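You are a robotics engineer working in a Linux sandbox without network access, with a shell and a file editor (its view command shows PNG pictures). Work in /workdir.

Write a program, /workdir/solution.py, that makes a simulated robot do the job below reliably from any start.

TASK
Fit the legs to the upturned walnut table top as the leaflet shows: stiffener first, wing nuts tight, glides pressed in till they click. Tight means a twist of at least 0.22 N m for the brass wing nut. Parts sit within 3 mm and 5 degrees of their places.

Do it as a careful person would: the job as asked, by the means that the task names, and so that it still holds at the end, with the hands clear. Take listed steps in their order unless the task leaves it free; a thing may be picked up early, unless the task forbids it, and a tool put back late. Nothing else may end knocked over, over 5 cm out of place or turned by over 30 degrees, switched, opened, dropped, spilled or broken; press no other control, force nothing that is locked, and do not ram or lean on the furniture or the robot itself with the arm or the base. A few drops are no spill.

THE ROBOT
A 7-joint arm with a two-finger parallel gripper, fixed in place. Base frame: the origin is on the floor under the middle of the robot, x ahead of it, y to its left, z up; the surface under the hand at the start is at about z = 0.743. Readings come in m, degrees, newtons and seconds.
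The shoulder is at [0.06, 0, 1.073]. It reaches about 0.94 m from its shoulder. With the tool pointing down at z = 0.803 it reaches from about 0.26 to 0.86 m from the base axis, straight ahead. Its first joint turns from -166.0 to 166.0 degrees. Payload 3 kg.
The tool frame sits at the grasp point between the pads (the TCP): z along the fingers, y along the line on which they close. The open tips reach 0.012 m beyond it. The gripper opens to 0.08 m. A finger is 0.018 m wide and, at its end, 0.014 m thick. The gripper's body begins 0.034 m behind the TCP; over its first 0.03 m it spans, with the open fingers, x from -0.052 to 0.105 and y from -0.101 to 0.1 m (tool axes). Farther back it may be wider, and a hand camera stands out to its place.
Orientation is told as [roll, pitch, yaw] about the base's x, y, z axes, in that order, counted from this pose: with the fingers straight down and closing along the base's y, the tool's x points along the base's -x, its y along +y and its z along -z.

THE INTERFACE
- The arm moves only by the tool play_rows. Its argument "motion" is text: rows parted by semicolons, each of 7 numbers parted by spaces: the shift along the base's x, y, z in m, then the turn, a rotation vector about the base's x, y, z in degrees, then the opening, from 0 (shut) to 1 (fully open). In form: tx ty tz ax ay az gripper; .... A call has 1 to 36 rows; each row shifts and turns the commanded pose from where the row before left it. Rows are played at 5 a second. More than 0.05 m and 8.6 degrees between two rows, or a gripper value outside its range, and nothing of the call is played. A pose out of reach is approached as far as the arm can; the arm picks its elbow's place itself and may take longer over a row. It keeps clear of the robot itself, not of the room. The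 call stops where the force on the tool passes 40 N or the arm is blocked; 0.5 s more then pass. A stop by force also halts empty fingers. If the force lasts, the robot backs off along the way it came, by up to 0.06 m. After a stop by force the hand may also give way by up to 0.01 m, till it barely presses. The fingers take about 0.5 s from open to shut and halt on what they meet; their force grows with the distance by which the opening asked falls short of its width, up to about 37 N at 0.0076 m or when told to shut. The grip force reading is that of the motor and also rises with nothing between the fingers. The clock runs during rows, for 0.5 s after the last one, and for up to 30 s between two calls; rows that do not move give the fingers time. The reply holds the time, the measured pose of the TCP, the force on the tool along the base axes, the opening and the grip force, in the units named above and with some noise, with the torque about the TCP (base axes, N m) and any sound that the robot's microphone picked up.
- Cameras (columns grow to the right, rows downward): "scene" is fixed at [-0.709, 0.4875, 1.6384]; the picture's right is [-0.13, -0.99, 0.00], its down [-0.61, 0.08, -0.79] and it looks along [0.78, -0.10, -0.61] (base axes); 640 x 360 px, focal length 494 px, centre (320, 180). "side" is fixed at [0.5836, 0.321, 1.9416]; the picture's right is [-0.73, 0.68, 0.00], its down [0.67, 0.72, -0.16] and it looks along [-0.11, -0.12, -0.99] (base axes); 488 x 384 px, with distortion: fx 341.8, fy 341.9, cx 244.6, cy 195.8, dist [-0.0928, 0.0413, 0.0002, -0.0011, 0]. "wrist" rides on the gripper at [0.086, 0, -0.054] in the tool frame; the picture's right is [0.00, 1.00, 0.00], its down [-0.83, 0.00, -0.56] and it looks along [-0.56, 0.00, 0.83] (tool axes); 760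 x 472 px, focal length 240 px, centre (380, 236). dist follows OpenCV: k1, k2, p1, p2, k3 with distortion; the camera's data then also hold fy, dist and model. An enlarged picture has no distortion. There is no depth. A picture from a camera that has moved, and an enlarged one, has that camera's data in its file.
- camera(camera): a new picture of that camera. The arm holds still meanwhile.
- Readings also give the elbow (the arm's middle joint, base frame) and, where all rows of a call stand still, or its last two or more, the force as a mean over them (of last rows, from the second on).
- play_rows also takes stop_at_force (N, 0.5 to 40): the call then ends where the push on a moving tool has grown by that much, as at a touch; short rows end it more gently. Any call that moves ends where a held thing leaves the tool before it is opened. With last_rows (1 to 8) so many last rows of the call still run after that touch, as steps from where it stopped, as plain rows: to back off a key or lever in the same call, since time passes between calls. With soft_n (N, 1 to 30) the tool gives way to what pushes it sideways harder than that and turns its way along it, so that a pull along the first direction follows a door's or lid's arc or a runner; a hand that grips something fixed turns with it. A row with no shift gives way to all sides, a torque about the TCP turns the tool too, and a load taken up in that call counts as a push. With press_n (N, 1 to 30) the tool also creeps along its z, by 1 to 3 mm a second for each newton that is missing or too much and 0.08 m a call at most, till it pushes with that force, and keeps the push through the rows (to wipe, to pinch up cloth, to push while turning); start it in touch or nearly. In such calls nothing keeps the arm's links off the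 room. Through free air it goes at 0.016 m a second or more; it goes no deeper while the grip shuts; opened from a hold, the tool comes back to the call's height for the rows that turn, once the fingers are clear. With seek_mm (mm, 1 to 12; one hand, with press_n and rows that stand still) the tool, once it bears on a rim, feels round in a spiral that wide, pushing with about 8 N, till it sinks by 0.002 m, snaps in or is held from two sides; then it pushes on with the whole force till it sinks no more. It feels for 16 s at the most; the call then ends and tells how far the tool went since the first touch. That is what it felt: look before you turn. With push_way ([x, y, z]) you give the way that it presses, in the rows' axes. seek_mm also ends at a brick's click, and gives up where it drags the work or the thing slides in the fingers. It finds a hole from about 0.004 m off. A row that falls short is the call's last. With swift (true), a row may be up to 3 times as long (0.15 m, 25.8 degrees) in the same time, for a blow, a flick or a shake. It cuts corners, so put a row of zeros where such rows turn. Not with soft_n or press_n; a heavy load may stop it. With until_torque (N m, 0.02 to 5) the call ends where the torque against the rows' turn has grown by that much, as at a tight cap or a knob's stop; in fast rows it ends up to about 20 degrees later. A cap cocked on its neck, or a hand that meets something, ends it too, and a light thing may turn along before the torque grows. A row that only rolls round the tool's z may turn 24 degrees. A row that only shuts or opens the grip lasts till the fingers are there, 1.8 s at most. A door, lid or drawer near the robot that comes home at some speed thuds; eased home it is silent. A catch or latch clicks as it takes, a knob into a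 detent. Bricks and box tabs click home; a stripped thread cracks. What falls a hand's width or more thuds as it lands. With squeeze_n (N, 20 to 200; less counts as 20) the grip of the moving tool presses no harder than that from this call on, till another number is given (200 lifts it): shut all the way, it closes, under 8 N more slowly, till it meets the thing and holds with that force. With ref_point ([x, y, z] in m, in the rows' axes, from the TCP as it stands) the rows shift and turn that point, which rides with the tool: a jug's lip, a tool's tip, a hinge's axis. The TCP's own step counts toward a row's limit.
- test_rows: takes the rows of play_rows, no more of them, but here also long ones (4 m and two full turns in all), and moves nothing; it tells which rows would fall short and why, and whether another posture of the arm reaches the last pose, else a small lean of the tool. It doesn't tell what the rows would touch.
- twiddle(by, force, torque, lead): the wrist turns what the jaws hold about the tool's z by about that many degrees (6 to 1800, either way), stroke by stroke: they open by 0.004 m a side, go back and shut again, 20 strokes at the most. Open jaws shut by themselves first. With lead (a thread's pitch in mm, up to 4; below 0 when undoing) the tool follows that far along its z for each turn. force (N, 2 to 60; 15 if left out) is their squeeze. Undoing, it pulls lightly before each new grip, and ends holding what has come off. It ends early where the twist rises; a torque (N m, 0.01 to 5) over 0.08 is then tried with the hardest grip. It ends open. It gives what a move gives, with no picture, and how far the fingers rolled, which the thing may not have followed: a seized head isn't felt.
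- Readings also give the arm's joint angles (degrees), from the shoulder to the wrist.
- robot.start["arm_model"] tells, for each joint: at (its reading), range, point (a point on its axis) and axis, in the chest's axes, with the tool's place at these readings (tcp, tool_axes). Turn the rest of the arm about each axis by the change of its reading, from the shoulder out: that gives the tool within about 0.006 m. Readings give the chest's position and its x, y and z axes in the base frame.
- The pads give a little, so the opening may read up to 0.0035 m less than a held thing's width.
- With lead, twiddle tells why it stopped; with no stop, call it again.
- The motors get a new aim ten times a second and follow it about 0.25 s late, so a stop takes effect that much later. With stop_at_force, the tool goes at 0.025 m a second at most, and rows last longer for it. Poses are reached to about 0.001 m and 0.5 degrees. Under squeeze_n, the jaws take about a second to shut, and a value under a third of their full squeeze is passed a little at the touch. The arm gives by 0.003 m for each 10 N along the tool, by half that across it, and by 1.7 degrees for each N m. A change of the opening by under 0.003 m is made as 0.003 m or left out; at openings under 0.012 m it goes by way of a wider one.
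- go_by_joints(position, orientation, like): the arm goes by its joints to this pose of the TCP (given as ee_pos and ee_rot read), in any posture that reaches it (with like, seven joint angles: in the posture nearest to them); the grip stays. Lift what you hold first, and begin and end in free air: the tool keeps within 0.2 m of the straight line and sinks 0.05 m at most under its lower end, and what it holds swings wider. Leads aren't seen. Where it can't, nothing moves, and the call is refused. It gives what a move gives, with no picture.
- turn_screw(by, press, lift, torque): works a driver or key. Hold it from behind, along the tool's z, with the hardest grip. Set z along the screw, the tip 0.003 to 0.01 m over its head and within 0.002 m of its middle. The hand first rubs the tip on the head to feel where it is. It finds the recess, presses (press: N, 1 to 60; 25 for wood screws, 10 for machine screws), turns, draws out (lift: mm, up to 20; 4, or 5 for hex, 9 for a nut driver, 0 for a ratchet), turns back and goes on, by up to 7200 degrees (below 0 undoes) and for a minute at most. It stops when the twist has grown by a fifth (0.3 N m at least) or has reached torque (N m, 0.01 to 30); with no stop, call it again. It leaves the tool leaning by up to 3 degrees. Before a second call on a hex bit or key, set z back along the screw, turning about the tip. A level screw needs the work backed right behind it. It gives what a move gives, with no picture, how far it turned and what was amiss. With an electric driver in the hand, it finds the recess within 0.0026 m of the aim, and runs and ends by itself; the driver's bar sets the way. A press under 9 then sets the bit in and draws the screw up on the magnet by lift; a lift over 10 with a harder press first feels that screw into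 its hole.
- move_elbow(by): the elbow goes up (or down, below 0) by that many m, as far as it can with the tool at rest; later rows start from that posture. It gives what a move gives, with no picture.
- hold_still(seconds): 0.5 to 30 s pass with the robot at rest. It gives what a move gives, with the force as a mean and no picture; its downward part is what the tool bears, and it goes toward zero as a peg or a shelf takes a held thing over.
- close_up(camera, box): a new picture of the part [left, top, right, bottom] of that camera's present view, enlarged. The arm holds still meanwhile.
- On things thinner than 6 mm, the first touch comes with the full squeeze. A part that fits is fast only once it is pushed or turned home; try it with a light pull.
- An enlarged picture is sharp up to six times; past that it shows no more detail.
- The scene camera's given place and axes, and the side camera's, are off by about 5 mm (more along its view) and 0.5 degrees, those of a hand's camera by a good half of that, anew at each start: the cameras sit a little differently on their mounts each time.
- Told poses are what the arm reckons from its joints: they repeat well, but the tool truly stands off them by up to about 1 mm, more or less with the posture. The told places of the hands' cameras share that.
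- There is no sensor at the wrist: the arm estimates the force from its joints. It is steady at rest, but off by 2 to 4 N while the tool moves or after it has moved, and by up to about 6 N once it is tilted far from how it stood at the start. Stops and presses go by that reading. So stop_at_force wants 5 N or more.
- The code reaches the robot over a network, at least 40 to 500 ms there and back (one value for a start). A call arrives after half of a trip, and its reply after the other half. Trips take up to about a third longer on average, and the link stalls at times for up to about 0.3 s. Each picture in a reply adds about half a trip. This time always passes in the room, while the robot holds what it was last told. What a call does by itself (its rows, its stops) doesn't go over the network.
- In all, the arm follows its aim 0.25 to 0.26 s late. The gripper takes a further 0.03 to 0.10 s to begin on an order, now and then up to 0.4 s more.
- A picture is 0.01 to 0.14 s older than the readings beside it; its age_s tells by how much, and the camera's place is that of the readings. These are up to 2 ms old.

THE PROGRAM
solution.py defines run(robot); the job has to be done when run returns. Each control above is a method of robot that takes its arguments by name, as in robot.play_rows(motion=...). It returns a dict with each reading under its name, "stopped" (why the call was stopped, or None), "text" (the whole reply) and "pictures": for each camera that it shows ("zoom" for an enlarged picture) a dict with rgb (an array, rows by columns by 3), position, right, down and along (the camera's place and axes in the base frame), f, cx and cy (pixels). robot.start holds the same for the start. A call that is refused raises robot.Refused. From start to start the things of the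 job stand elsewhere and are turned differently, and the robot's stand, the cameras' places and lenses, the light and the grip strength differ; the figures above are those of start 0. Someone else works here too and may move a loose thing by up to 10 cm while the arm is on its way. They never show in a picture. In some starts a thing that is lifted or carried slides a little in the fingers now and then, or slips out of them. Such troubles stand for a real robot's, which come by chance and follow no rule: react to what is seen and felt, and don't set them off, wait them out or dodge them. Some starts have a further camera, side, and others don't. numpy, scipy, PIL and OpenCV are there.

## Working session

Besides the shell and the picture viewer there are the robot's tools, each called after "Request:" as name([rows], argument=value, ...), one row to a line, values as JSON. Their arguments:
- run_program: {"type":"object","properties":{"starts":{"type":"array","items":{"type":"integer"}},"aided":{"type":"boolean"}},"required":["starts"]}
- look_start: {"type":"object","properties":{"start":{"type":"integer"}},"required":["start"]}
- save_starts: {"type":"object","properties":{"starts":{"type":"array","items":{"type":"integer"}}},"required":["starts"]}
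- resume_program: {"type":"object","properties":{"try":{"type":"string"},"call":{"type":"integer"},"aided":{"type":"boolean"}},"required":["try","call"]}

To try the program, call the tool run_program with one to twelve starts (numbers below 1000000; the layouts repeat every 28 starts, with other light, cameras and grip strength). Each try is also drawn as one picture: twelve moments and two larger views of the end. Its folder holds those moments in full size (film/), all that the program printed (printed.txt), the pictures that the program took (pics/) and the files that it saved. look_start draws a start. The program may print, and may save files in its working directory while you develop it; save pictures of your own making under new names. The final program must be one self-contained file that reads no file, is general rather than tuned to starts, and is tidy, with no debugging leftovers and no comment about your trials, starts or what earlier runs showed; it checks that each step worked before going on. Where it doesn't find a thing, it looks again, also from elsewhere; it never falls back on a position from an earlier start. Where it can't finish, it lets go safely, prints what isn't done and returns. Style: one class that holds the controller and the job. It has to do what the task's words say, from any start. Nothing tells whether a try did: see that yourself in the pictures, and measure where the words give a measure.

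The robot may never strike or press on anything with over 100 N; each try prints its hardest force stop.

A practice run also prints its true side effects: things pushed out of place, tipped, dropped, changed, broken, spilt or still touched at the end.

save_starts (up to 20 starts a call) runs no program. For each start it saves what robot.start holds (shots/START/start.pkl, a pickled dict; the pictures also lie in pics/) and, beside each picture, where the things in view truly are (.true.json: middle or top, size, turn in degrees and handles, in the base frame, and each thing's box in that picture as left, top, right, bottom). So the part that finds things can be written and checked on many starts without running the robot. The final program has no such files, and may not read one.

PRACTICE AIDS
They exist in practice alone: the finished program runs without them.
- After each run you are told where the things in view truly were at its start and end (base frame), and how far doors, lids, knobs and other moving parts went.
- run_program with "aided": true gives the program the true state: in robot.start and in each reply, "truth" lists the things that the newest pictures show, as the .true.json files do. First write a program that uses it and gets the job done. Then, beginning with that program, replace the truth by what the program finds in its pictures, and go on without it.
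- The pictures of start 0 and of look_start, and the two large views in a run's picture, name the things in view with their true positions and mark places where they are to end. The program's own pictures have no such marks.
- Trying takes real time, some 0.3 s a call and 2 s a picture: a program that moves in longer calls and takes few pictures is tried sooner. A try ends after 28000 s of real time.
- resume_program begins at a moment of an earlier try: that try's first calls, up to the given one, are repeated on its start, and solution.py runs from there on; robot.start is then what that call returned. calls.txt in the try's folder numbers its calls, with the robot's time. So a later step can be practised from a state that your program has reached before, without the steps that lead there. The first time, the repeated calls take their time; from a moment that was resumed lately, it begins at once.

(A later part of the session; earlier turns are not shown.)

```bash
cd /workdir && cat src/job.py
```

```text
# ---------------------------------------------------------------- the controller and the job

MOUNT = pose((0.0861, 0, -0.0543), turn(Y, -34.216) @ turn(Z, 90))
PLAIN_LENS = Record(f=240.0, centre=np.array([380.0, 236.0]))
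TOUCH, PRESS, TWIST, STROKE_OPENING = 8, 28, 0.42, 0.052

# Where the hand stands to look over the bench: x and y in the top's axes, and its yaw off the top's y.
STATIONS = [(0.36, -0.08, 0), (0.0, -0.08, 0), (-0.36, -0.08, 0)]
MORE_STATIONS = [(-0.2, 0.02, 40), (-0.45, 0.05, -40), (-0.2, -0.1, -70), (0.2, -0.1, 70), (0.45, 0.05, 40),
                 (0.2, 0.02, -40), (0.0, 0.05, 130)]

# What is enlarged to line a part up with its seat.
LANDMARKS = {**{kind: [CORNERS[kind]] for kind in SMALL},
             "stiffener": [corners_of((side * 0.06, -0.045, 0), (side * 0.155, 0.045, 0.02)) for side in (-1, 1)],
             "frame": [CORNERS["frame"], *(corners_of((-0.025, side * 0.02, 0), (0.025, side * 0.06, 0.02))
                                           for side in (-1, 1))]}

# How a part may have slid (m), swung and sagged (degrees) between the fingers.
SLIPS = {**{kind: ((0,), range(-45, 46, 3), (0,)) for kind in SMALL}, "stiffener": ((0,), range(-20, 21), (0,)),
         "frame": ((0, 0.014, 0.028), range(-10, 11, 2), range(-8, 9, 2))}


class Setback(Exception):
    """A step did not work out and has to be tried again."""


class TableFitter:
    def __init__(self, robot):
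        self.robot, self.reading = robot, robot.start
        self.aim, self.opening, self.mount = self.hand, self.width, MOUNT
        self.things, self.seats, self.shunned = [], seats_in_order(), []
        self.walnut, self.outline = None, np.zeros((0, 2))
        self.cargo, self.held, self.held_width = None, None, 0.0

    # ------------------------------------------------------------ what is known

    @property
    def hand(self):
        attitude = Rotation.from_euler("xyz", self.reading["ee_rot"], degrees=True).as_matrix()
        return pose(self.reading["ee_pos"], attitude @ FINGERS_DOWN)

    @property
    def width(self):
        return self.reading["gripper_width"]

    @property
    def top(self):
        return self.things[0].place

    @property
    def bench(self):
        return self.top[2, 3] - TOP_HEIGHT

    @property
    def plane(self):
        """The plane in which parts are sought, a little over the bench."""
        return self.top @ pose((0, 0.08, 0.01 - TOP_HEIGHT))

    def all_of(self, *kinds):
        return [thing for thing in self.things if thing.kind in kinds]

    def loose(self, *kinds):
        taken = [self.cargo, *(seat.part for seat in self.seats)]
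        return [thing for thing in self.all_of(*kinds) if not any(thing is other for other in taken)]

    def missing(self, *kinds):
        return sum(COUNTS.get(kind, 1) - len(self.all_of(kind)) for kind in kinds)

    def note(self, kind, place):
        self.things.append(Record(kind=kind, place=place, handled=False))

    def forget(self, thing):
        self.things = [other for other in self.things if other is not thing]

    def host_of(self, seat):
        return seat.host.part if seat.host else self.things[0]

    def place_of(self, seat):
        return self.host_of(seat).place @ seat.place

    def lies_in(self, thing, seat):
        sideways, upward = misfit(thing.kind, thing.place, self.place_of(seat))
        return sideways < 0.0028 and -0.002 < upward < ENTRIES[seat.kind].rest + 0.0025

    def chart(self, without=None, ends=True, more=()):
        """The heights of all that stands on the bench; past the bench's ends there may be walls."""
        standing = [thing for thing in (*self.things, *more) if thing is not self.cargo and thing is not without]
        clouds = [apply(thing.place, SKINS[thing.kind]) for thing in standing]
        if ends and len(self.outline):
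            clouds.append(apply(self.plane, [(x, y, 0.6) for y in np.arange(-0.3, 0.45, CELL) for x in
                                             (self.outline[:, 0].min() - 0.045, self.outline[:, 0].max() + 0.045)]))
        return chart_of(clouds, self.bench, self.shunned)

    # ------------------------------------------------------------ moving

    def rows_through(self, way):
        rows, aim = [], self.aim
        for target in way:
            change = change_between(aim, target)
            change = np.r_[change[:3].round(4), change[3:].round(1)]
            aim = nudged(aim, change)
            rows.append(" ".join(f"{value:.4f}" for value in (*change, min(1.0, self.opening / OPEN))))
        return "; ".join(rows), aim

    def play(self, way, **options):
        """Take the hand through these poses; tells why it was stopped, if it was."""
        for first in range(0, len(way), 36):
            motion, self.aim = self.rows_through(way[first:first + 36])
            self.reading = self.robot.play_rows(motion=motion, **options)
            stopped = self.reading["stopped"]
            if stopped:
                self.aim = self.hand
            if self.cargo:
                self.cargo.place = self.hand @ self.held
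                if self.width < 0.001 or "left the tool" in (stopped or ""):
                    self.forget(self.cargo)
                    self.cargo = None
                    raise Setback("the part has slipped out of the fingers")
            if stopped:
                return stopped
        return None

    def move(self, target, step=0.02, **options):
        return self.play(way_between(self.aim, target, step) + [target], **options)

    def rise(self, height, step=0.01):
        return self.move(shifted(self.aim, height * Z), step)

    def lower(self, target, step=0.002):
        """Go down to the target gently, ending at a touch; tells how far above it the hand has stayed."""
        self.move(target, step, stop_at_force=TOUCH)
        return self.hand[2, 3] - target[2, 3]

    def grip(self, opening):
        self.opening = opening
        self.play([self.aim] * 2)

    def resync(self):
        """In free air, take a lasting gap between the commanded and the measured pose into account."""
        gap = change_between(self.aim, self.hand)
        gap[:3] *= np.abs(gap[:3]) > 0.00055
        gap[3:] *= np.abs(gap[3:]) > 0.4
        self.aim = nudged(self.aim, gap)
        return gap.any()

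    def settle(self, target):
        """Come down on a pose in free air, more exactly than a plain move does."""
        for _ in range(4):
            self.play(way_between(self.aim, shifted(target, 0.004 * Z), 0.01) + [target] * 3)
            if not self.resync():
                break

    def travel(self, target, onward=None):
        """Go up, across over everything on the bench, and down to the target, if the arm reaches it and onward."""
        chart = self.chart(ends=False)
        skin = finger_skin(max(self.width, self.opening))
        if self.cargo:
            skin = np.vstack([skin, apply(self.held, SKINS[self.cargo.kind][::5])])
        height = max(lifted_clear(chart, hand, skin)[2, 3]
                     for hand in [self.aim, *map(clear_of_shoulder, way_between(self.aim, target, 0.012, 4.0)), target])
        up, over = (shifted(hand, (height - hand[2, 3]) * Z) for hand in (self.aim, target))
        across = [clear_of_shoulder(hand) for hand in way_between(up, over, 0.03)[:-1]]
        way = [up, up, *across, over, over, over, target, target, target]
        self.check_reach([up, *across[2::3], over, target] + [onward] * (onward is not None))
        stopped = self.play([hand for start, end in zip([self.aim, *way], way) for hand in way_between(start, end, 0.035)])
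        if stopped or np.linalg.norm(self.hand[:3, 3] - target[:3, 3]) > 0.008:
            self.shunned.append(target)
            raise Setback(stopped or "the arm has fallen short")
        self.resync()

    def stand_at(self, hand):
        """Open the fingers and go to look from this pose, or from as much higher as there is room."""
        self.opening = OPEN
        self.travel(lifted_clear(self.chart(), clear_of_shoulder(hand), finger_skin(OPEN)))

    def check_reach(self, way):
        if "fall short" in self.robot.test_rows(motion=self.rows_through(way)[0])["text"]:
            self.shunned.append(way[-1])
            raise Setback("the arm doesn't reach there")

    # ------------------------------------------------------------ looking

    def wrist_view(self, picture):
        view = view_of(picture)
        view.hand, view.camera = self.hand, self.hand @ self.mount
        view.blinds = placed(inverse(self.mount), hand_solids(self.width))
        return view

    def look(self, points=None):
        """A picture from the wrist camera, enlarged round these points if there are any."""
        if points is None:
            return self.wrist_view(self.robot.camera(camera="wrist")["pictures"]["wrist"])
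        size = 2 * PLAIN_LENS.centre
        spots = np.clip(pixels_of(PLAIN_LENS, apply(inverse(self.hand @ self.mount), points)), 0, size)
        half = np.clip((np.ptp(spots, axis=0) / size).max() * 0.6 + 0.015, 1 / 12, 0.5) * size
        middle = np.clip((spots.min(axis=0) + spots.max(axis=0)) / 2, half, size - half)
        frame = np.r_[middle - half, middle + half].round().astype(int).tolist()
        return self.wrist_view(self.robot.close_up(camera="wrist", box=frame)["pictures"]["zoom"])

    def masked(self, view, without=None):
        """The view together with all the known things that may hide something in it."""
        solids = [solid for thing in self.things if thing is not without
                  for solid in placed(inverse(view.camera) @ thing.place, SHAPES[thing.kind].solids)]
        return Record(**{**vars(view), "blinds": view.blinds + solids})

    def best_of(self, view, fits):
        """Of several fits, the one that agrees best with the view's edges and colours; None if none does well."""
        for fit in fits:
            fit.merit = fit.support * (fit.support > 0.5)
            if fit.kind in COUNTS:
                match = colour_match(view, fit.kind, fit.place, self.walnut)
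                sound = match.shown > 0.25 and fit.support > 0.58 and match.overlap + 2 * fit.support > 1.65
                fit.merit = sound * (fit.support + match.overlap / 2)
        return max((fit for fit in fits if fit.merit), key=lambda fit: fit.merit, default=None)

    def locate(self, kind, views, groups, reach, step):
        """The pose of the top, the holder or the leaflet near a guess from one of the groups, or None."""
        fit = self.best_of(views[0], [fit for guesses in groups for fit in
                                      fits_of(views, kind, guesses, reach, step, (step, step, 0.001, 0, 0, 4), 2)])
        return fit and fit.place

    def resting_guesses(self, kind, view, blob):
        """The ways in which a part may lie on the surfaces that the line of sight to a blob meets."""
        eye, spot = view.camera[:3, 3], blob[:3, 3]
        beds = {round(self.bench + height, 4) for height in (0, RIDGE_HEIGHT * (kind == "washer"))}
        for thing in self.all_of("top", "holder", "frame") if kind in SMALL else self.all_of("top"):
            beds |= {round(solid.corners[:, 2].max() + 0.001 * (thing.kind == "top"), 4)
                     for solid in placed(thing.place, SHAPES[thing.kind].solids)
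                     if solid.bears and hidden(eye + 1.3 * (spot - eye)[None], eye, [solid], -0.008)[0]}
        guesses = []
        for bed, (rotation, period) in product(beds, RESTS[kind]):
            height = bed + min(np.ptp(CORNERS[kind] @ rotation[2]) / 2, 0.01)
            middle = eye + (spot - eye) * (height - eye[2]) / (spot[2] - eye[2])
            yaws = range(0, period, 12) if kind in SMALL else heading(blob[:3, 0]) + np.arange(-4.5, 5, 1.5)
            lengthwise = blob[:3, int(kind == "frame")]
            guesses += [resting(kind, turn(Z, yaw) @ rotation, middle + shift * lengthwise, bed)
                        for yaw in yaws for shift in ((0,) if kind in SMALL else (-0.05, 0, 0.05))]
        return guesses

    def identify(self, kinds, blob, hints=(), without=None):
        """Enlarge a spot and find which of these kinds of part lies there, and how; None if none does."""
        small = kinds[0] in SMALL
        around = blob[:3, 3] + corners_of((-0.024,) * 3, (0.024,) * 3) if small else apply(blob, CORNERS[kinds[0]])
        view = self.masked(self.look(around), without)
        reach, step, slack = (0.012, 0.001, (0.0007, 1.5, 1.5, 6)) if small else (0.028, 0.002, (0.0003, 0.2, 0.2, 3))
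        fits = [fit for kind in kinds for fit in
                fits_of([view], kind, self.resting_guesses(kind, view, blob), reach, step, (step, step, *slack), 6)]
        if hints:
            fits += fits_of([view], kinds[0], hints, 0.004, 0.0007, (step, step, *slack), 3)
        others = [middle_of(thing) for thing in self.all_of(*kinds) if thing is not without]
        return self.best_of(view, [fit for fit in fits if all(np.linalg.norm(middle_of(fit) - other) > 0.012
                                                              for other in others)])

    def refind(self, thing, hints=()):
        """Measure anew how a thing lies; forgets it if it is no longer there."""
        blob = pose(middle_of(thing), thing.place[:3, :3]) if thing.kind in SMALL else shifted(thing.place, 0.005 * Z)
        fit = self.identify([thing.kind], blob, [thing.place, *hints], thing)
        if fit:
            thing.place = fit.place
        else:
            self.forget(thing)
        return bool(fit)

    def scan(self, view):
        """Check the loose parts nearby against a picture, and look in it for those that are missing."""
        for thing in self.loose(*COUNTS):
            match = colour_match(self.masked(view, thing), thing.kind, thing.place, self.walnut)
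            nearby = np.linalg.norm(middle_of(thing) - view.camera[:3, 3]) < 0.42
            if nearby and match.shown > 0.6 and match.overlap < 0.45:
                self.refind(thing)
        if self.missing("leaflet"):
            self.find_leaflet([view])
        for kinds in (["frame"], ["stiffener"], ["nut"], ["washer", "glide"]):
            for sought in filter(self.missing, kinds):
                for blob in blobs_of(sought, self.masked(view), self.plane, self.outline, self.walnut,
                                     self.missing(*kinds) + 1):
                    fit = self.missing(sought) and self.identify(kinds, blob)
                    if fit and self.missing(fit.kind):
                        self.note(fit.kind, fit.place)
        self.find_holder()

    def find_leaflet(self, views):
        views = [self.masked(view) for view in views]
        groups = [[self.top @ level((x, 0.24, -TOP_HEIGHT), yaw) for yaw in range(-30, 31, 2)]
                  for x in (-0.2, -0.1, 0, 0.1, 0.2)]
        place = self.locate("leaflet", views, groups, 0.07, 0.005)
        if place is not None and colour_match(views[0], "leaflet", place, self.walnut).overlap > 0.5:
< truncated lines 288-404 >
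...ed pictures of the held part and of the poses that it is to take."""
        return [self.look(np.vstack([apply(place, points) for place in (self.cargo.place, *places)]))
                for points in LANDMARKS[self.cargo.kind]]

    # ------------------------------------------------------------ handling

    def grip_for(self, thing, seat, near=None):
        """The best grip to bring a thing to that seat or, without one, to a free spot on the top; or None."""
        others = self.chart(thing)
        drops = drops_into(thing.kind, self.place_of(seat)) if seat else drops_onto(thing, self.top, others)
        return best_grip(thing, self.chart(), others, drops, *((self.aim, 0.003) if near is None else (near, 0.1)))

    def drop_for(self, drops, former=None):
        """The best way to let go of the held part, keeping to a former one while that still serves."""
        chart = self.chart()
        drop = (former and best_drop(chart, self.held, self.held_width, [former])
                or best_drop(chart, self.held, self.held_width, drops(self.held)))
        if not drop:
            raise Setback("there is no room to let go of the part as it is held")
        return drop

    def approach(self, thing, seat, grip):
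        """Come over a thing, looking twice on the way, and tell the grip for it as it lies now."""
        missing = self.missing(*COUNTS)
        for attempt in range(4):
            if thing.kind == "stiffener":
                self.stand_at(side_on(thing.place))
            else:
                self.opening = grip.opening if attempt else OPEN
                height = 0.04 if attempt else max(0.06, self.bench + 0.15 - grip.hand[2, 3])
                self.travel(shifted(grip.hand, height * Z), grip.hand)
            if attempt:
                self.refind(thing)
            else:
                self.scan(self.look())
            if self.missing(*COUNTS) > missing or not any(thing is other for other in self.things):
                raise Setback("a part is no longer where it was")
            former, grip = grip, self.grip_for(thing, seat, grip.hand)
            if not grip:
                raise Setback("the part can't be taken as it lies")
            if attempt and alike(former.hand, grip.hand):
                return grip
        raise Setback("the pictures disagree on how the part lies")

    def take(self, thing, seat, grip):
        grip = self.approach(thing, seat, grip)
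        self.opening = grip.opening
        self.travel(shifted(grip.hand, 0.035 * Z), grip.hand)
        self.settle(shifted(grip.hand, 0.03 * Z))
        flat = thing.kind == "washer" and grip.reach < 0.002
        blocked = self.lower(shifted(grip.hand, 0.004 * Z), 0.004) > 0.003
        blocked = blocked or self.lower(shifted(grip.hand, -0.008 * flat * Z), 0.001) > 0.002 + 0.008 * flat
        if not blocked:
            self.grip(grip.pinch.width + 0.004)
            self.grip(0.0)
        if blocked or not -0.005 < self.width - grip.pinch.width < 0.002:
            self.shunned.append(grip.hand)
            self.grip(grip.opening)
            raise Setback("the fingers haven't got hold of the part")
        closing = self.hand[:3, 1]
        aside = (self.hand[:3, 3] - apply(thing.place, grip.pinch.point)) @ closing
        self.cargo, self.held_width, thing.handled = thing, grip.pinch.width, True
        self.held = inverse(self.hand) @ shifted(thing.place, aside * closing)
        self.rise(0.02, 0.005)

    def release(self):
        """Open the fingers just enough, draw them off and tell what they held."""
        thing, self.cargo = self.cargo, None
        self.grip(self.held_width + 0.007)
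        self.rise(0.03, 0.006)
        self.opening = OPEN
        self.rise(0.03)
        if thing.kind == "stiffener":
            self.stand_at(side_on(thing.place))
        return thing

    def set_down(self):
        """Put the held part on a free spot of the top."""
        drops = drops_onto(self.cargo, self.top, self.chart())
        drop = self.drop_for(drops)
        self.travel(shifted(drop.place, 0.035 * Z) @ inverse(self.held), drop.place @ inverse(self.held))
        if self.check_cargo(self.close_looks()):
            drop = self.drop_for(drops, drop)
            self.travel(shifted(drop.place, (drop.height + 0.012) * Z) @ inverse(self.held))
        self.lower(shifted(drop.place, drop.height * Z) @ inverse(self.held), 0.0015)
        if not self.refind(self.release()):
            raise Setback("the part hasn't stayed where it was set down")

    def line_up(self, seat):
        """Hold the part over its seat and measure both in the same pictures; tells the drop."""
        drops, host, drop = drops_into(seat.kind, self.place_of(seat)), self.host_of(seat), None
        for _ in range(4):
            drop = self.drop_for(drops, drop)
            hand = drop.place @ inverse(self.held)
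            self.travel(shifted(hand, (ENTRIES[seat.kind].entry + 0.02) * Z), shifted(hand, drop.height * Z))
            views = self.close_looks(drop.place)
            if not self.check_cargo(views):
                raise Setback("the held part can't be made out")
            drop = self.drop_for(drops, drop)
            change = change_between(hand, drop.place @ inverse(self.held))
            if np.linalg.norm(change[:3]) < 0.006 and np.linalg.norm(change[3:]) < 5:
                break
        views = [self.masked(view, host) for view in views]
        fits = fits_of(views, host.kind, [host.place], 0.005 if seat.host else 0.002, 0.0005,
                       (0.0007, 0.0007, 0.0002, 0, 0, 0.1), 1)
        if fits and fits[0].support > 0.45:
            drop.place = fits[0].place @ inverse(host.place) @ drop.place
        return drop

    def insert(self, seat):
        """Lower the held part into its seat, and let go once it is seen to have entered."""
        way = ENTRIES[seat.kind]
        for aside in (0 * X, 0 * X, *(0.001 * toward(yaw) for yaw in (0, 120, 240))):
            drop = self.line_up(seat)
            hand = shifted(drop.place, aside) @ inverse(self.held)
            self.settle(shifted(hand, (way.entry + 0.004) * Z))
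            self.lower(shifted(hand, drop.height * Z), 0.0015)
            self.check_cargo(self.close_looks())
            sideways, upward = misfit(seat.kind, self.cargo.place, drop.place)
            if sideways < 0.003 and upward < drop.height + 0.004:
                break
            slope = self.cargo.place[2, 0] - drop.place[2, 0]
            if seat.kind == "stiffener" and abs(slope) > 0.004:
                self.held = self.held @ pose((0.0035 * np.sign(slope), 0, 0))
            self.rise(0.015, 0.005)
        else:
            raise Setback("the part doesn't go into its seat")
        yaw = heading(self.top[:3, :3].T @ self.cargo.place[:3, 0])
        rested = drop.place @ level((0, 0, way.rest), yaw - heading(self.top[:3, :3].T @ drop.place[:3, 0]))
        thing = self.release()
        thing.place = rested
        if not (self.refind(thing, stuck_poses(seat.kind, rested)) and self.lies_in(thing, seat)):
            raise Setback("the part isn't in its seat")

    # ------------------------------------------------------------ fastening

    def read_nut(self, nut):
        view = self.masked(self.look(apply(nut.place, CORNERS["nut"])), nut)
        guesses = [nut.place @ level((0, 0, 0), yaw) for yaw in range(0, 180, 6)]
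        fits = fits_of([view], "nut", guesses, 0.0015, 0.0005, (0.0005, 0.0005, 0.0007, 0.5, 0.5, 5), 3)
        fit = max(fits, key=lambda fit: fit.support, default=None)
        if not fit or fit.support < 0.45:
            raise Setback("the wing nut can't be made out")
        nut.place = level(fit.place[:3, 3], heading(fit.place[:3, 0]))

    def swing(self, nut, lean, first, last, **options):
        """Turn the hand round a nut from one yaw to another."""
        yaws = np.linspace(first, last, int(abs(last - first) / 7.5) + 2)
        way = [turning_hand(nut.place[:3, 3], yaw, lean) for yaw in yaws]
        return self.play(way_between(self.aim, way[0]) + way[1:] + way[-1:], **options)

    def twist(self):
        """The torque with which the shut fingers turn the nut clockwise."""
        return self.reading["torque"][2]

    def tighten(self, seat):
        """Turn a wing nut stroke by stroke till it sits on its washer and resists with the full twist."""
        nut, home = seat.part, self.place_of(seat)[:3, 3]
        lanes, lane, yaw = lanes_at(self.chart(nut), home), None, 0.0
        if not lanes:
            raise Setback("the hand has no room to turn the wing nut")
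        self.opening = STROKE_OPENING
        for _ in range(45):
            if lane:
                self.read_nut(nut)
            seating = nut.place[2, 3] - home[2] < 0.0015
            former, (lane, start) = lane, best_stroke(lanes, lane, heading(nut.place[:3, 0]), seating)
            if lane is former:
                self.swing(nut, lane.lean, yaw, start)
            else:
                self.travel(turning_hand(nut.place[:3, 3], start, lane.lean))
            self.grip(0.0)
            twists = [self.twist()]
            if twists[0] < TWIST:
                self.swing(nut, lane.lean, start, lane.last, until_torque=0.3)
                twists = [self.twist()]
            yaw = start + wrap(heading(-self.aim[:3, 0]) - start + 170) - 170
            while twists[-1] > 0.2 and np.mean(twists[-2:]) < TWIST and yaw > lane.last + 2:
                self.swing(nut, lane.lean, yaw, yaw - 3)
                twists, yaw = twists + [self.twist()], yaw - 3
            self.grip(STROKE_OPENING)
            if np.mean(twists[-2:]) >= TWIST:
                self.read_nut(nut)
                if nut.place[2, 3] - home[2] < 0.0012:
                    self.rise(0.04)
                    return
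        raise Setback("the wing nut doesn't get tight")

    def press(self, seat):
        """Press a glide home with the shut fingers."""
        glide = seat.part
        hand = best_press(self.chart(glide), apply(glide.place, (0, 0, 0.021)))
        self.opening = 0.0
        self.travel(shifted(hand, 0.012 * Z), shifted(hand, -0.003 * Z))
        self.move(shifted(hand, 0.002 * Z), 0.004)
        self.move(shifted(hand, -0.022 * Z), 0.001, stop_at_force=PRESS)
        clicked = "snap" in str(self.reading.get("heard"))
        self.rise(0.03)
        self.opening = OPEN
        self.rise(0.03)
        home = self.place_of(seat)
        if not (self.refind(glide, [pose((*glide.place[:2, 3], home[2, 3]), glide.place[:3, :3])])
                and self.lies_in(glide, seat)):
            seat.part = None
            raise Setback("the glide isn't in its leg")
        if not clicked and glide.place[2, 3] - home[2, 3] > 0.0007:
            raise Setback("the glide hasn't clicked home")

    # ------------------------------------------------------------ the job

    def to_be_moved(self, seat):
        """Loose parts that lie in a seat's way, or that the frames would shut in once they are on."""
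        area = apply(self.place_of(seat), CORNERS[seat.kind])
        found = [thing for thing in self.loose(*COUNTS) if thing.kind != seat.kind and depth_in(
            chart_of([apply(thing.place, SKINS[thing.kind])], self.bench, []),
            apply(self.place_of(seat), SKINS[seat.kind]), NEAR) > 0.001]
        if seat.kind == "frame":
            frames = [Record(kind="frame", place=self.place_of(other)) for other in self.seats if other.kind == "frame"]
            for thing in self.loose(*SMALL):
                charts = [self.chart(without, more=frames) for without in (None, thing)]
                if not grips_on(thing, *charts) and np.linalg.norm(area[:, :2] - thing.place[:2, 3], axis=1).min() < 0.3:
                    found.append(thing)
        return found

    def next_move(self, seat):
        """Which thing to take next for this seat, whether it goes straight there, and by which grip."""
        def distance(thing, point):
            return np.linalg.norm(apply(thing.place, CORNERS[thing.kind]) - point, axis=1).min()

        parts = sorted(self.loose(seat.kind), key=lambda thing: distance(thing, self.place_of(seat)[:3, 3]))
        gaps = [(min(distance(thing, middle_of(part)) for part in parts), thing)
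                for thing in self.loose(*COUNTS) if thing.kind != seat.kind and not thing.handled]
        neighbours = [thing for gap, thing in sorted(gaps, key=lambda entry: entry[0]) if gap < 0.1]
        for things, goal in ((self.to_be_moved(seat), None), (parts, seat), (parts, None), (neighbours, None)):
            for thing in things:
                grip = self.grip_for(thing, goal)
                if grip:
                    return thing, goal, grip
        raise Setback(f"the hand can't get at the {seat.kind}")

    def advance(self, seat):
        """Do the next thing that a seat needs."""
        if not seat.part:
            seat.part = next((thing for thing in self.loose(seat.kind) if self.lies_in(thing, seat)), None)
        if seat.part:
            if seat.kind == "frame":
                seat.part.place = seat.part.place @ level((0, 0, 0), 180 * (seat.part.place[:3, 0] @ self.top[:3, 0] < 0))
            elif seat.kind == "nut":
                self.tighten(seat)
            elif seat.kind == "glide":
                self.press(seat)
            seat.done = True
        elif not self.loose(seat.kind):
            raise Setback(f"no {seat.kind} is to be seen")
        else:
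            thing, goal, grip = self.next_move(seat)
            self.take(thing, goal, grip)
            if goal:
                self.insert(seat)
            else:
                self.set_down()

    def recover(self):
        """After a setback: put down what is held, get clear, and look for what is missing."""
        if self.cargo:
            self.set_down()
        self.rise(max(0.02, self.bench + 0.12 - self.aim[2, 3]))
        self.grip(OPEN)
        self.scan(self.look())
        self.survey(*COUNTS)

    def persist(self, step, finished):
        """Repeat a step, recovering from its setbacks, till it is finished; tells whether it got there."""
        troubled = False
        for _ in range(20):
            try:
                if troubled and self.outline.size:
                    self.recover()
                troubled = False
                step()
            except (Setback, self.robot.Refused) as setback:
                print("Setback:", setback)
                troubled = True
            if finished():
                return True
        return False

    def work(self):
        ready = self.persist(self.get_bearings, lambda: self.outline.size)
        for seat in self.seats:
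            ready = ready and self.persist(lambda: self.advance(seat), lambda: seat.done)
        self.rise(max(0.0, BENCH + 0.28 - self.aim[2, 3]))
        undone = [seat.kind for seat in self.seats if not seat.done]
        print("Not done: " + ", ".join(undone) if undone else "The legs are fitted.")
```

```bash
cd /workdir && sed -n 285,408p src/job.py
```

```text
                  for x in (-0.2, -0.1, 0, 0.1, 0.2)]
        place = self.locate("leaflet", views, groups, 0.07, 0.005)
        if place is not None and colour_match(views[0], "leaflet", place, self.walnut).overlap > 0.5:
            self.note("leaflet", place)

    def find_holder(self):
        """The holder has the bench's colour, so it is sought under the washers that lie on its ridge."""
        washers = np.array([thing.place[:3, 3] for thing in self.loose("washer")
                            if abs(thing.place[2, 3] - self.bench - RIDGE_HEIGHT) < 0.003]).reshape(-1, 3)
        for holder in self.all_of("holder"):
            if np.any(np.abs(apply(inverse(holder.place), washers)[:, :2] - (0.028, 0)) > (0.012, 0.125)):
                self.forget(holder)
        if not self.missing("holder") or not len(washers):
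            return
        middle = washers.mean(axis=0)
        yaws = range(0, 360, 3)
        if len(washers) > 1:
            yaws = heading(washers[-1] - washers[0]) + np.array([-91, -90, -89, 89, 90, 91])
        guesses = [level((*middle[:2], self.bench), yaw) @ pose((-0.028, y, 0))
                   for yaw in yaws for y in np.arange(-0.09, 0.1, 0.03)]
        view = self.look(np.vstack([apply(guess, CORNERS["holder"]) for guess in guesses]))
        place = self.locate("holder", [self.masked(view)], [guesses], 0.006, 0.0015)
        if place is not None:
            self.note("holder", place)

    def survey(self, *kinds):
        """Look over the bench from one station after another till nothing of these kinds is missing."""
        stations = sorted(STATIONS, key=lambda spot: np.linalg.norm(apply(self.top, (*spot[:2], 0)) - self.aim[:3, 3]))
        for x, y, yaw in stations + MORE_STATIONS:
            if not self.missing(*kinds):
                break
            try:
                self.stand_at(hand_at(apply(self.top, (x, y, 0.27)), heading(self.top[:3, 1]) + yaw))
            except Setback:
                continue
            view = self.look()
            if not yaw:
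                corners = np.vstack([self.outline, bench_outline(self.masked(view), self.plane, self.walnut)])
                self.outline = corners[ConvexHull(corners).vertices] if len(corners) > 2 else corners
            self.scan(view)

    def find_top(self, guesses):
        """Look down on each guess in turn, and then all round, till the top is in view."""
        around = [pose(SHOULDER + 0.55 * toward(yaw)) for yaw in (0, 45, 90, -45, -90)]
        self.rise(max(0.0, BENCH + 0.36 - self.aim[2, 3]), 0.025)
        for guess in guesses + around:
            way = (guess[:3, 3] - SHOULDER) * (1, 1, 0)
            spot = SHOULDER + unit(way) * np.clip(np.linalg.norm(way) - 0.1, 0.38, 0.6)
            self.move(hand_at((*spot[:2], BENCH + 0.36), heading(way)), 0.035)
            self.play([self.aim])
            view = self.look()
            rough = top_guesses([view])[0]
            place = self.locate("top", [view], [[rough @ level((0, 0, 0), yaw) for yaw in range(-15, 16, 2)]], 0.06, 0.004)
            if place is not None:
                colours, shown = floor_plan(view, place, (0.19, 0.13), 0.004)
                self.walnut = np.median(colours[shown], axis=0)
                return place @ level((0, 0, 0), 180 * (place[:3, 1] @ way < 0)), view
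        raise Setback("the table top is nowhere to be seen")

    def feel_top(self):
        """Touch the top with the fingertips to learn its height."""
        spot = apply(self.top, (0, -0.06, TIP + 0.012))
        self.opening = 0.02
        self.travel(hand_at(spot, heading(spot - SHOULDER)))
        if self.lower(shifted(self.aim, -0.03 * Z), 0.001) < 0.003:
            raise Setback("the fingers haven't met the table top")
        self.top[2, 3] = self.hand[2, 3] - TIP
        self.opening = OPEN

    def calibrate(self):
        """Find how the wrist camera sits on the hand, and the top exactly, from views all round the studs."""
        views = []
        for x, yaws in ((-0.145, (-60, 30, 120)), (0.145, (120, 30, -60))):
            spot = apply(self.top, (x, 0, 0))
            for yaw in yaws:
                self.travel(hand_at(spot + (0.125 if yaw == 30 else 0.155) * Z, heading(spot - SHOULDER) + yaw))
                views.append(self.look(spot + corners_of((-0.05, -0.05, 0), (0.05, 0.05, STUD_HEIGHT))))
                if yaw == 30:
                    views.append(self.look())

        def staged(change, view):
            camera = view.hand @ self.mount @ nudged(np.eye(4), change[6:])
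            return SHAPES["top"], inverse(camera) @ nudged(self.top, change[:6])

        slack = (0.003, 0.003, 0, 0.1, 0.1, 1, 0.003, 0.003, 0.004, 0.4, 0.4, 0.4)
        change, support = fit_edges(views, staged, slack, (30, 30, 20, 20, 12, 8, 8, 5, 3, 2, 2))
        self.mount = self.mount @ nudged(np.eye(4), change[6:])
        self.things[0].place = nudged(self.top, change[:6])
        return support > 0.7 and views[2::4]

    def get_bearings(self):
        pictures = self.robot.start["pictures"]
        place, view = self.find_top(top_guesses([view_of(pictures["scene"]), self.wrist_view(pictures["wrist"])]))
        self.things = []
        self.note("top", place)
        self.feel_top()
        views = self.calibrate() or self.calibrate()
        if not views:
            raise Setback("the wrist camera's pictures don't agree with the table top")
        self.find_leaflet([Record(**{**vars(each), "camera": each.hand @ self.mount}) for each in (view, *views)])
        self.survey(*COUNTS, "leaflet", "holder")

    def check_cargo(self, views):
        """Measure how the held part sits between the fingers; tells whether it could be made out."""
        thing, pivot = self.cargo, self.hand @ pose(rotation=turn(X, 90))
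        views = [self.masked(view, thing) for view in views]
        slack = (0.001 * (thing.kind != "stiffener"), 0.001, 0.0003, 1.5, 1.5, 3)
        fits = [fit_pose(views, thing.kind, thing.place, slack, (20, 12, 8, 5, 3, 2), pivot)]
        fits[0].support += 0.03
        if fits[0].support < 0.88:
            guesses = [self.hand @ pose(slide * Z, turn(Y, swing) @ turn(X, sag)) @ self.held
                       for slide, swing, sag in product(*SLIPS[thing.kind])]
            fits += fits_of(views, thing.kind, guesses, 0.0084, 0.0007, slack, 6, pivot)
        fit = self.best_of(views[0], fits)
        if fit:
            thing.place, self.held = fit.place, inverse(self.hand) @ fit.place
        return bool(fit)

    def close_looks(self, *places):
        """Enlarged pictures of the held part and of the poses that it is to take."""
        return [self.look(np.vstack([apply(place, points) for place in (self.cargo.place, *places)]))
                for points in LANDMARKS[self.cargo.kind]]

    # ------------------------------------------------------------ handling
```

```bash
cd /workdir && cat src/plan.py
```

```text
# ---------------------------------------------------------------- room for the hand
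# A chart holds the height of the highest thing over each cell of the bench, once for each margin,
# and the poses of the hand that have not worked out.

TIP, OPEN = 0.0129, 0.08
SHOULDER = np.array([0.06, 0.0, 1.073])
UPPER_ARM, FOREARM, LONGEST, SHORTEST, MOST_TWIST = 0.3266, 0.3928, 0.713, 0.235, 156
CELL, CHART_CORNER, CHART_SIZE = 0.002, np.array([-0.5, -1.1]), (850, 1100)
CLOSE, NEAR, ROOMY = 0.002, 0.006, 0.016
LEANS = (0, 10, -10, 20, -20, 30, -30, 38, -38, 45, -45, 49, -49)

SKINS = {kind: skin_of([solid.corners for solid in model.solids], CELL) for kind, model in SHAPES.items()}
CAMERA_BOX = corners_of((-0.014,) * 3, (0.014,) * 3) @ turn(Y, -34).T + (0.092, 0, -0.062)
BODY_SKIN = skin_of([np.vstack([corners_of((-0.022, -0.102, -0.05), (0.022, 0.102, -0.034)),
                                corners_of((-0.032, -0.104, -0.16), (0.032, 0.104, -0.08))]),
                     corners_of((-0.053, -0.017, -0.08), (-0.02, 0.017, -0.035)),
                     np.vstack([CAMERA_BOX, corners_of((0.02, -0.014, -0.125), (0.03, 0.014, -0.095))]),
                     drum(0.046, -0.2, -0.103, count=12).solids[0].corners], 0.01)
FINGER_SKIN = skin_of([corners_of((-0.009, 0, -0.008), (0.009, 0.0145, TIP)), finger_solids(0.0)[3]], 0.004)
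BOWL = np.array([turn(Z, yaw) @ turn(Y, pitch) @ X for yaw in range(0, 360, 20) for pitch in range(0, 91, 20)])


def cells_of(points):
    return tuple(np.clip(((points[:, :2] - CHART_CORNER) / CELL).astype(int), 0, np.array(CHART_SIZE) - 1).T)


def chart_of(clouds, floor, shunned):
    heights = np.full(CHART_SIZE, floor, np.float32)
    for points in clouds:
        np.maximum.at(heights, cells_of(points), points[:, 2].astype(np.float32))
    sizes = {margin: 2 * round(margin / CELL) + 1 for margin in (CLOSE, NEAR, ROOMY)}
    return Record(heights={margin: cv2.dilate(heights, cv2.getStructuringElement(cv2.MORPH_ELLIPSE, (size, size)))
                           for margin, size in sizes.items()}, shunned=shunned)


def depth_in(chart, points, margin):
    """How far the points would have to rise to be clear."""
    return float((chart.heights[margin][cells_of(points)] - points[:, 2]).max())


def finger_skin(width):
    return np.vstack([(FINGER_SKIN + (0, width / 2, 0)) * (1, side, 1) for side in (-1, 1)])


def wrist_of(hand):
    """The two ends of the short link behind the hand."""
    front = hand[:3, 3] - 0.2104 * hand[:3, 2]
    back = SHOULDER - front
    return front, front + 0.088 * unit(back - (back @ hand[:3, 2]) * hand[:3, 2])


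def arm_skin(hand):
    front, wrist = wrist_of(hand)
    forearm = unit(unit(SHOULDER - wrist) + 0.15 * Z)
    side = 0.04 * unit(np.array([forearm[1], -forearm[0], 0]))
    centres = [front, *(wrist + length * forearm + way * side for length in (0, 0.06, 0.12, 0.2) for way in (-1, 1))]
    return (np.array(centres)[:, None] + 0.055 * BOWL).reshape(-1, 3)


def body_depth(chart, hand, margin):
    return depth_in(chart, np.vstack([apply(hand, BODY_SKIN), arm_skin(hand)]), margin) + margin / 2


def lifted_clear(chart, hand, skin):
    """The pose, raised as far as the hand and these points on it need to be well clear of everything."""
    return shifted(hand, Z * max(0.0, body_depth(chart, hand, ROOMY) + 0.006,
                                 depth_in(chart, apply(hand, skin), ROOMY) + 0.012))


def hand_at(position, yaw, tilt=(0, 0, 0)):
    return pose(position, turn(tilt, 1.0) @ turn(Z, yaw) @ FINGERS_DOWN)


def stance_of(hand):
    """The hand's pose as position, tilt and yaw, the yaw counted the way that the last joint can turn."""
    tilt, middle = aligning(-Z, hand[:3, 2]), heading(hand[:3, 3] - SHOULDER) + 45
    yaw = heading(-(tilt.T @ hand[:3, 0]))
    return np.r_[hand[:3, 3], turn_vector(tilt), middle + wrap(yaw - middle)]


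def clear_of_shoulder(hand):
    """The pose, moved outward if the arm can't fold up that far."""
    front = wrist_of(hand)[0] - SHOULDER
    lack = SHORTEST + 0.07 - np.linalg.norm(front[:2])
    return shifted(hand, max(0.0, lack) * unit(front * (1, 1, 0)))


def side_on(place):
    """A pose of the hand from which a bar lies right across the wrist camera's picture."""
    way = (place[:3, 3] - SHOULDER) * (1, 1, 0)
    spot = SHOULDER + unit(way) * np.clip(np.linalg.norm(way), 0.38, 0.72)
    return hand_at((*spot[:2], BENCH + 0.17), heading(way) + wrap(heading(place[:3, 1]) - heading(way), 180))


def way_between(start, end, step=0.04, angle=8.0):
    first, last = stance_of(start), stance_of(end)
    change = last - first
    count = max(np.linalg.norm(change[:3]) / step, (np.linalg.norm(change[3:6]) + abs(change[6])) / angle, 1)
    stances = np.linspace(first, last, int(np.ceil(count - 1e-6)) + 1)[1:]
    return [hand_at(stance[:3], stance[6], stance[3:6]) for stance in stances]


def alike(first, second):
    """Whether two poses of the hand differ by little more than their height."""
    change = change_between(first, second)
    return np.linalg.norm(change[:2]) < 0.015 and np.linalg.norm(change[3:]) < 13


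def strain_of(chart, hand):
    """How awkward a pose of the hand is; infinite where it is out of reach or has no room."""
    line = wrist_of(hand)[1] - SHOULDER
    stretch, lean = np.linalg.norm(line), angle_between(hand[:3, 2], -Z)
    if not SHORTEST < stretch < LONGEST or lean > 56:
        return np.inf
    twist = abs(stance_of(hand)[6] - heading(hand[:3, 3] - SHOULDER) - 45)
    bend = np.degrees(np.arccos((FOREARM ** 2 + stretch ** 2 - UPPER_ARM ** 2) / (2 * FOREARM * stretch)))
    overbent = bend + 12 - angle_between(line, hand[:3, 2]) > 22
    if twist > MOST_TWIST or overbent or body_depth(chart, hand, NEAR) > 0:
        return np.inf
    return (200 * max(0.0, stretch - 0.695) + 30 * max(0.0, 0.28 - stretch) + (twist / 130) ** 4 + lean / 20
            + 1.5 * (body_depth(chart, hand, ROOMY) > 0) + 4 * sum(alike(hand, other) for other in chart.shunned))


# ---------------------------------------------------------------- grips

def pinch(point, closing, width, wanted, needed, cost=0.0, gap=0.014):
    """A way to take a part: the point and the closing direction in its axes, its width there,
    how far the pads should and must reach below that point, and how much wider they open."""
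    return Record(point=np.array(point), closing=closing, width=width, wanted=wanted, needed=needed, cost=cost, gap=gap)


def pinches_of(kind, place):
    if kind == "stiffener":
        return [pinch((x, 0, 0.007), Y, 0.014, 0.002, -0.001, 60 * abs(x)) for x in np.linspace(-0.08, 0.08, 9)]
    if kind == "frame":
        return [pinch((0, side * 0.1237, 0.095), turn(X, -9.8 * side) @ Y, 0.022, 0.014, 0.012, gap=0.024)
                for side in (-1, 1)]
    if kind == "nut":
        return [pinch((0, 0, 0.015), X, 0.039, 0.007, 0.002, 2),
                *(pinch((0, 0, 0.005), toward(90 + yaw), 0.016, 0.0035, 0.0, abs(yaw) / 15) for yaw in range(-18, 19, 9))]
    if kind == "washer":
        return [pinch((0, 0, 0.001), toward(yaw), 0.024, 0.006, -0.0012) for yaw in range(0, 180, 15)]
    if abs(place[2, 2]) < 0.97:
        return [pinch((0, 0, 0.018), place[:3, :3].T @ unit(np.cross(place[:3, 2], Z)), 0.026, 0.005, 0.002)]
    return [pinch((0, 0, 0.0155), toward(yaw), 0.026, 0.004, 0.002) for yaw in range(0, 180, 15)]


def grips_on(thing, chart, others):
    """All poses in which the hand can take a thing, given the charts with and without that thing."""
    found = []
    for way in pinches_of(thing.kind, thing.place):
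        point, closing = apply(thing.place, way.point), thing.place[:3, :3] @ way.closing
        if abs(closing[2]) > 0.38:
            continue
        roll = aligning(closing * (1, 1, 0), closing)
        for side, lean in product((-90, 90), LEANS):
            rotation = roll @ turn(Z, heading(closing) + side) @ turn(Y, lean) @ FINGERS_DOWN
            tips = (corners_of((-0.009, 0, TIP - 0.0038), (0.009, 0, TIP - 0.0038)) @ rotation[2]).min()
            reach = way.wanted + 0.003 * abs(np.sin(np.radians(lean)))
            hand = pose(point - rotation @ (0, 0, 0.0038) - roll[:, 2] * (reach + tips), rotation)
            for gap in (way.gap, 0.007):
                fingers = apply(hand, np.vstack([finger_skin(way.width + gap), finger_skin(way.width - 0.002)]))
                lift = max(0.0, depth_in(others, fingers, CLOSE) + 0.001)
                if reach - lift >= way.needed:
                    cost = (way.cost + strain_of(chart, shifted(hand, lift * Z)) + 1.5 * (gap < way.gap)
                            + 1.5 * (depth_in(others, fingers, NEAR) > lift) + 300 * lift
                            + (reach - lift < 0.003) * (thing.kind == "washer") * (6 + abs(lean) / 3))
                    found.append(Record(hand=shifted(hand, lift * Z), pinch=way, opening=way.width + gap,
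                                        reach=reach - lift, cost=cost))
                    break
    return sorted((grip for grip in found if np.isfinite(grip.cost)), key=lambda grip: grip.cost)


# For each kind: the turn after which its seat repeats, the height over the seat at which it enters, the least
# and the most height at which it may be let go, and the height at which it then comes to rest.
ENTRIES = {
    "stiffener": Record(period=180, entry=0.014, least=0.004, most=0.0115, rest=0.0),
    "frame": Record(period=180, entry=0.020, least=0.0003, most=0.002, rest=0.0),
    "washer": Record(period=15, entry=0.016, least=0.003, most=0.011, rest=0.0),
    "nut": Record(period=15, entry=0.014, least=0.0078, most=0.009, rest=0.0079),
    "glide": Record(period=15, entry=0.010, least=0.002, most=0.006, rest=0.0015),
}

# The tilts through which a part that lies wrong can be righted step by step.
RIGHTING = {"nut": (20, 90, 105), "glide": (48, 90, 98, 104)}


def misfit(kind, place, seat):
    """How far a part stands off its seat at the most, sideways and upward."""
    yaw = heading(seat[:3, :3].T @ place[:3, 0])
    ideal = seat @ level((0, 0, 0), yaw if kind in SMALL else yaw - wrap(yaw, 180))
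    offsets = apply(place, CORNERS[kind]) - apply(ideal, CORNERS[kind])
    return np.linalg.norm(offsets[:, :2], axis=1).max(), offsets[:, 2].max()


def stuck_poses(kind, seat):
    """How a part may lie that hasn't gone all the way into its seat."""
    if kind == "stiffener":
        return [seat @ pose((side * 0.005, 0, 0.007), turn(Y, -side * 2.7)) for side in (-1, 1)]
    return [shifted(seat, height * Z) for height in np.arange(0.003, ENTRIES[kind].entry + 0.002, 0.003)]


def drops_into(kind, seat):
    """The ways to let a held part go into its seat, as a function of how it is held."""
    way = ENTRIES[kind]
    drops = [Record(place=seat @ level((0, 0, 0), yaw), least=way.least, most=way.most, cost=0.0)
             for yaw in range(0, 360, way.period)]
    return lambda held: drops


def drops_onto(thing, top, others):
    """The ways to set a held part down on the top: as nearly upright as may be, or else as it lies now."""
    tilt, lying = tilt_of(thing.place), top[:3, :3].T @ thing.place[:3, :3]
    spots = [np.array([x, y, 0.0]) for x in (0, -0.065, 0.065) for y in (0.04, -0.04, 0.105, -0.105)]
    spots = [spot for spot in spots if depth_in(others, apply(top, spot + BOWL * (0.025, 0.025, 0)), ROOMY) < 0][:4]

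    def drops(held):
        attitudes, closing = [(np.eye(3), 0.0)], heading(held[1, :3])
        if thing.kind == "glide" or abs(wrap(closing, 180)) < 25:
            attitudes += [(turn(X, side * less) @ turn(Z, -closing), less / 12)
                          for less in RIGHTING.get(thing.kind, ()) if less < tilt - 25 for side in (-1, 1)]
        if tilt > 20 and thing.place[2, 3] < top[2, 3] - 0.005:
            attitudes.append((lying, 16.0))
        for rotation, cost in attitudes:
            if (rotation @ held[2, :3])[2] > -0.55:
                continue
            for spot, yaw in product(spots, range(0, 360, 30)):
                place = resting(thing.kind, turn(Z, yaw) @ rotation, spot, 0.0)
                skin = apply(place, SKINS[thing.kind][::7])
                if np.abs(np.abs(skin[:, 1]) - 0.078).max() < 0.064 and depth_in(others, apply(top, skin), NEAR) < 0.001:
                    yield Record(place=top @ place, least=0.0005, most=0.014, cost=cost + 10 * abs(spot).sum())
    return drops


def best_drop(chart, held, width, drops):
    """The least awkward of the drops, with the height at which the fingers have room to let go; or None."""
    fingers, best = finger_skin(width + 0.004), None
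    for drop in drops:
        hand = drop.place @ inverse(held)
        if hand[2, 2] > -0.55:
            continue
        height = max(drop.least, depth_in(chart, apply(hand, fingers), CLOSE) + 0.0017)
        if height <= drop.most:
            strain = drop.cost + strain_of(chart, shifted(hand, height * Z)) + 150 * (height - drop.least)
            if strain < (best.strain if best else np.inf):
                best = Record(**{**vars(drop), "height": height, "strain": strain})
    return best


def best_grip(thing, chart, others, drops, near, pull):
    """The least awkward grip with which a thing can be taken and brought to one of the drops; or None.
    Each degree by which it differs from the pose near counts against it with the weight pull."""
    grips = grips_on(thing, chart, others)
    for grip in grips:
        grip.cost += pull * (angle_between(grip.hand[:3, 2], near[:3, 2]) + abs(stance_of(grip.hand) - stance_of(near))[6])
    best = None
    for grip in sorted(grips, key=lambda grip: grip.cost):
        if best and grip.cost > best.cost - 0.3:
            break
        held = inverse(grip.hand) @ thing.place
        drop = best_drop(others, held, grip.pinch.width, drops(held))
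        if drop and grip.cost + drop.strain < (best.cost if best else np.inf):
            grip.cost += drop.strain
            best = grip
    return best


def best_press(chart, point):
    """The least awkward pose in which the shut fingers touch a point from above."""
    hands = []
    for yaw, lean in product(range(0, 360, 20), LEANS[:7]):
        rotation = turn(Z, yaw) @ turn(Y, lean) @ FINGERS_DOWN
        hands.append(pose(point - rotation @ (-0.007 * np.sign(lean), 0, TIP), rotation))
    return min(hands, key=lambda hand: strain_of(chart, hand))


# ---------------------------------------------------------------- strokes on a wing nut
# A lane is a run of yaws through which the hand, at some lean, can turn between the frame's legs.

def best_orbit(chart, nut):
    """Poses in which one finger of the open hand circles clockwise round a nut's hub, each with the bearing
    at which that finger then stands from the nut; the hand keeps its attitude. Empty if there is no room."""
    best, least = [], np.inf
    for yaw, lean, side in product(range(0, 360, 10), (0, -8, 8), (-1, 1)):
        rotation, bearings = turn(Z, yaw) @ turn(Y, lean) @ FINGERS_DOWN, range(345, 0, -30)
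        middle = nut + 0.015 * Z - rotation @ (0, side * (OPEN / 2 + 0.0072), TIP - 0.005)
        hands = [pose(middle + turn(Z, yaw) @ (0.011 * ray + np.sign(ray) * (0.009, 0.0072, 0)), rotation)
                 for ray in map(toward, bearings)]
        strain = max(strain_of(chart, hand) for hand in hands[1::3])
        if strain < least and all(np.isfinite(strain_of(chart, hand))
                                  and depth_in(chart, apply(hand, finger_skin(OPEN)), CLOSE) < 0 for hand in hands):
            best, least = [Record(hand=hand, bearing=yaw + bearing) for hand, bearing in zip(hands, bearings)], strain
    return best


def turning_hand(nut, yaw, lean):
    return pose(nut + (TIP + 0.004) * Z, turn(Z, yaw) @ turn(Y, lean) @ FINGERS_DOWN)


def lanes_at(chart, nut):
    lanes = []
    yaws = heading(nut - SHOULDER) + 45 + np.arange(-MOST_TWIST, MOST_TWIST + 1, 3)
    for lean in (0, -12, 12):
        for free, run in groupby(yaws, lambda yaw: np.isfinite(strain_of(chart, turning_hand(nut, yaw, lean)))):
            run = list(run)
            if free and len(run) > 4:
                lanes.append(Record(lean=lean, first=run[-1], last=run[0]))
    return lanes


def best_stroke(lanes, present, wings, seating):
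    """The lane and the yaw at which to shut the fingers, so as to turn wings at this yaw farthest clockwise.

    Shut within about 25 degrees of the wings' line, the pads take the hub and drive the wings once they lag
    by 28; up to 55 degrees they wedge the wings on; beyond that they take them by their tips."""
    best = None
    for lane in lanes:
        for yaw in np.arange(lane.last, lane.first + 1, 3):
            lag = (wings - yaw + 15) % 180 - 15
            gain = yaw - lane.last + (lag - 28 if lag < 55 and (seating or lag > 28) else 0)
            if seating:
                merit = min(gain, 70) - 25 * (26 < lag < 58) - 8 * (lag >= 58) - 200 * (lag > 70)
            else:
                merit = gain - 15 * (26 < lag < 62) - 60 * (lag > 100)
            merit -= 25 * (lane is not present) + 100 * (gain < 12) + abs(lane.lean) / 2
            if not best or merit > best[0]:
                best = merit, lane, yaw
    return best[1:]
```

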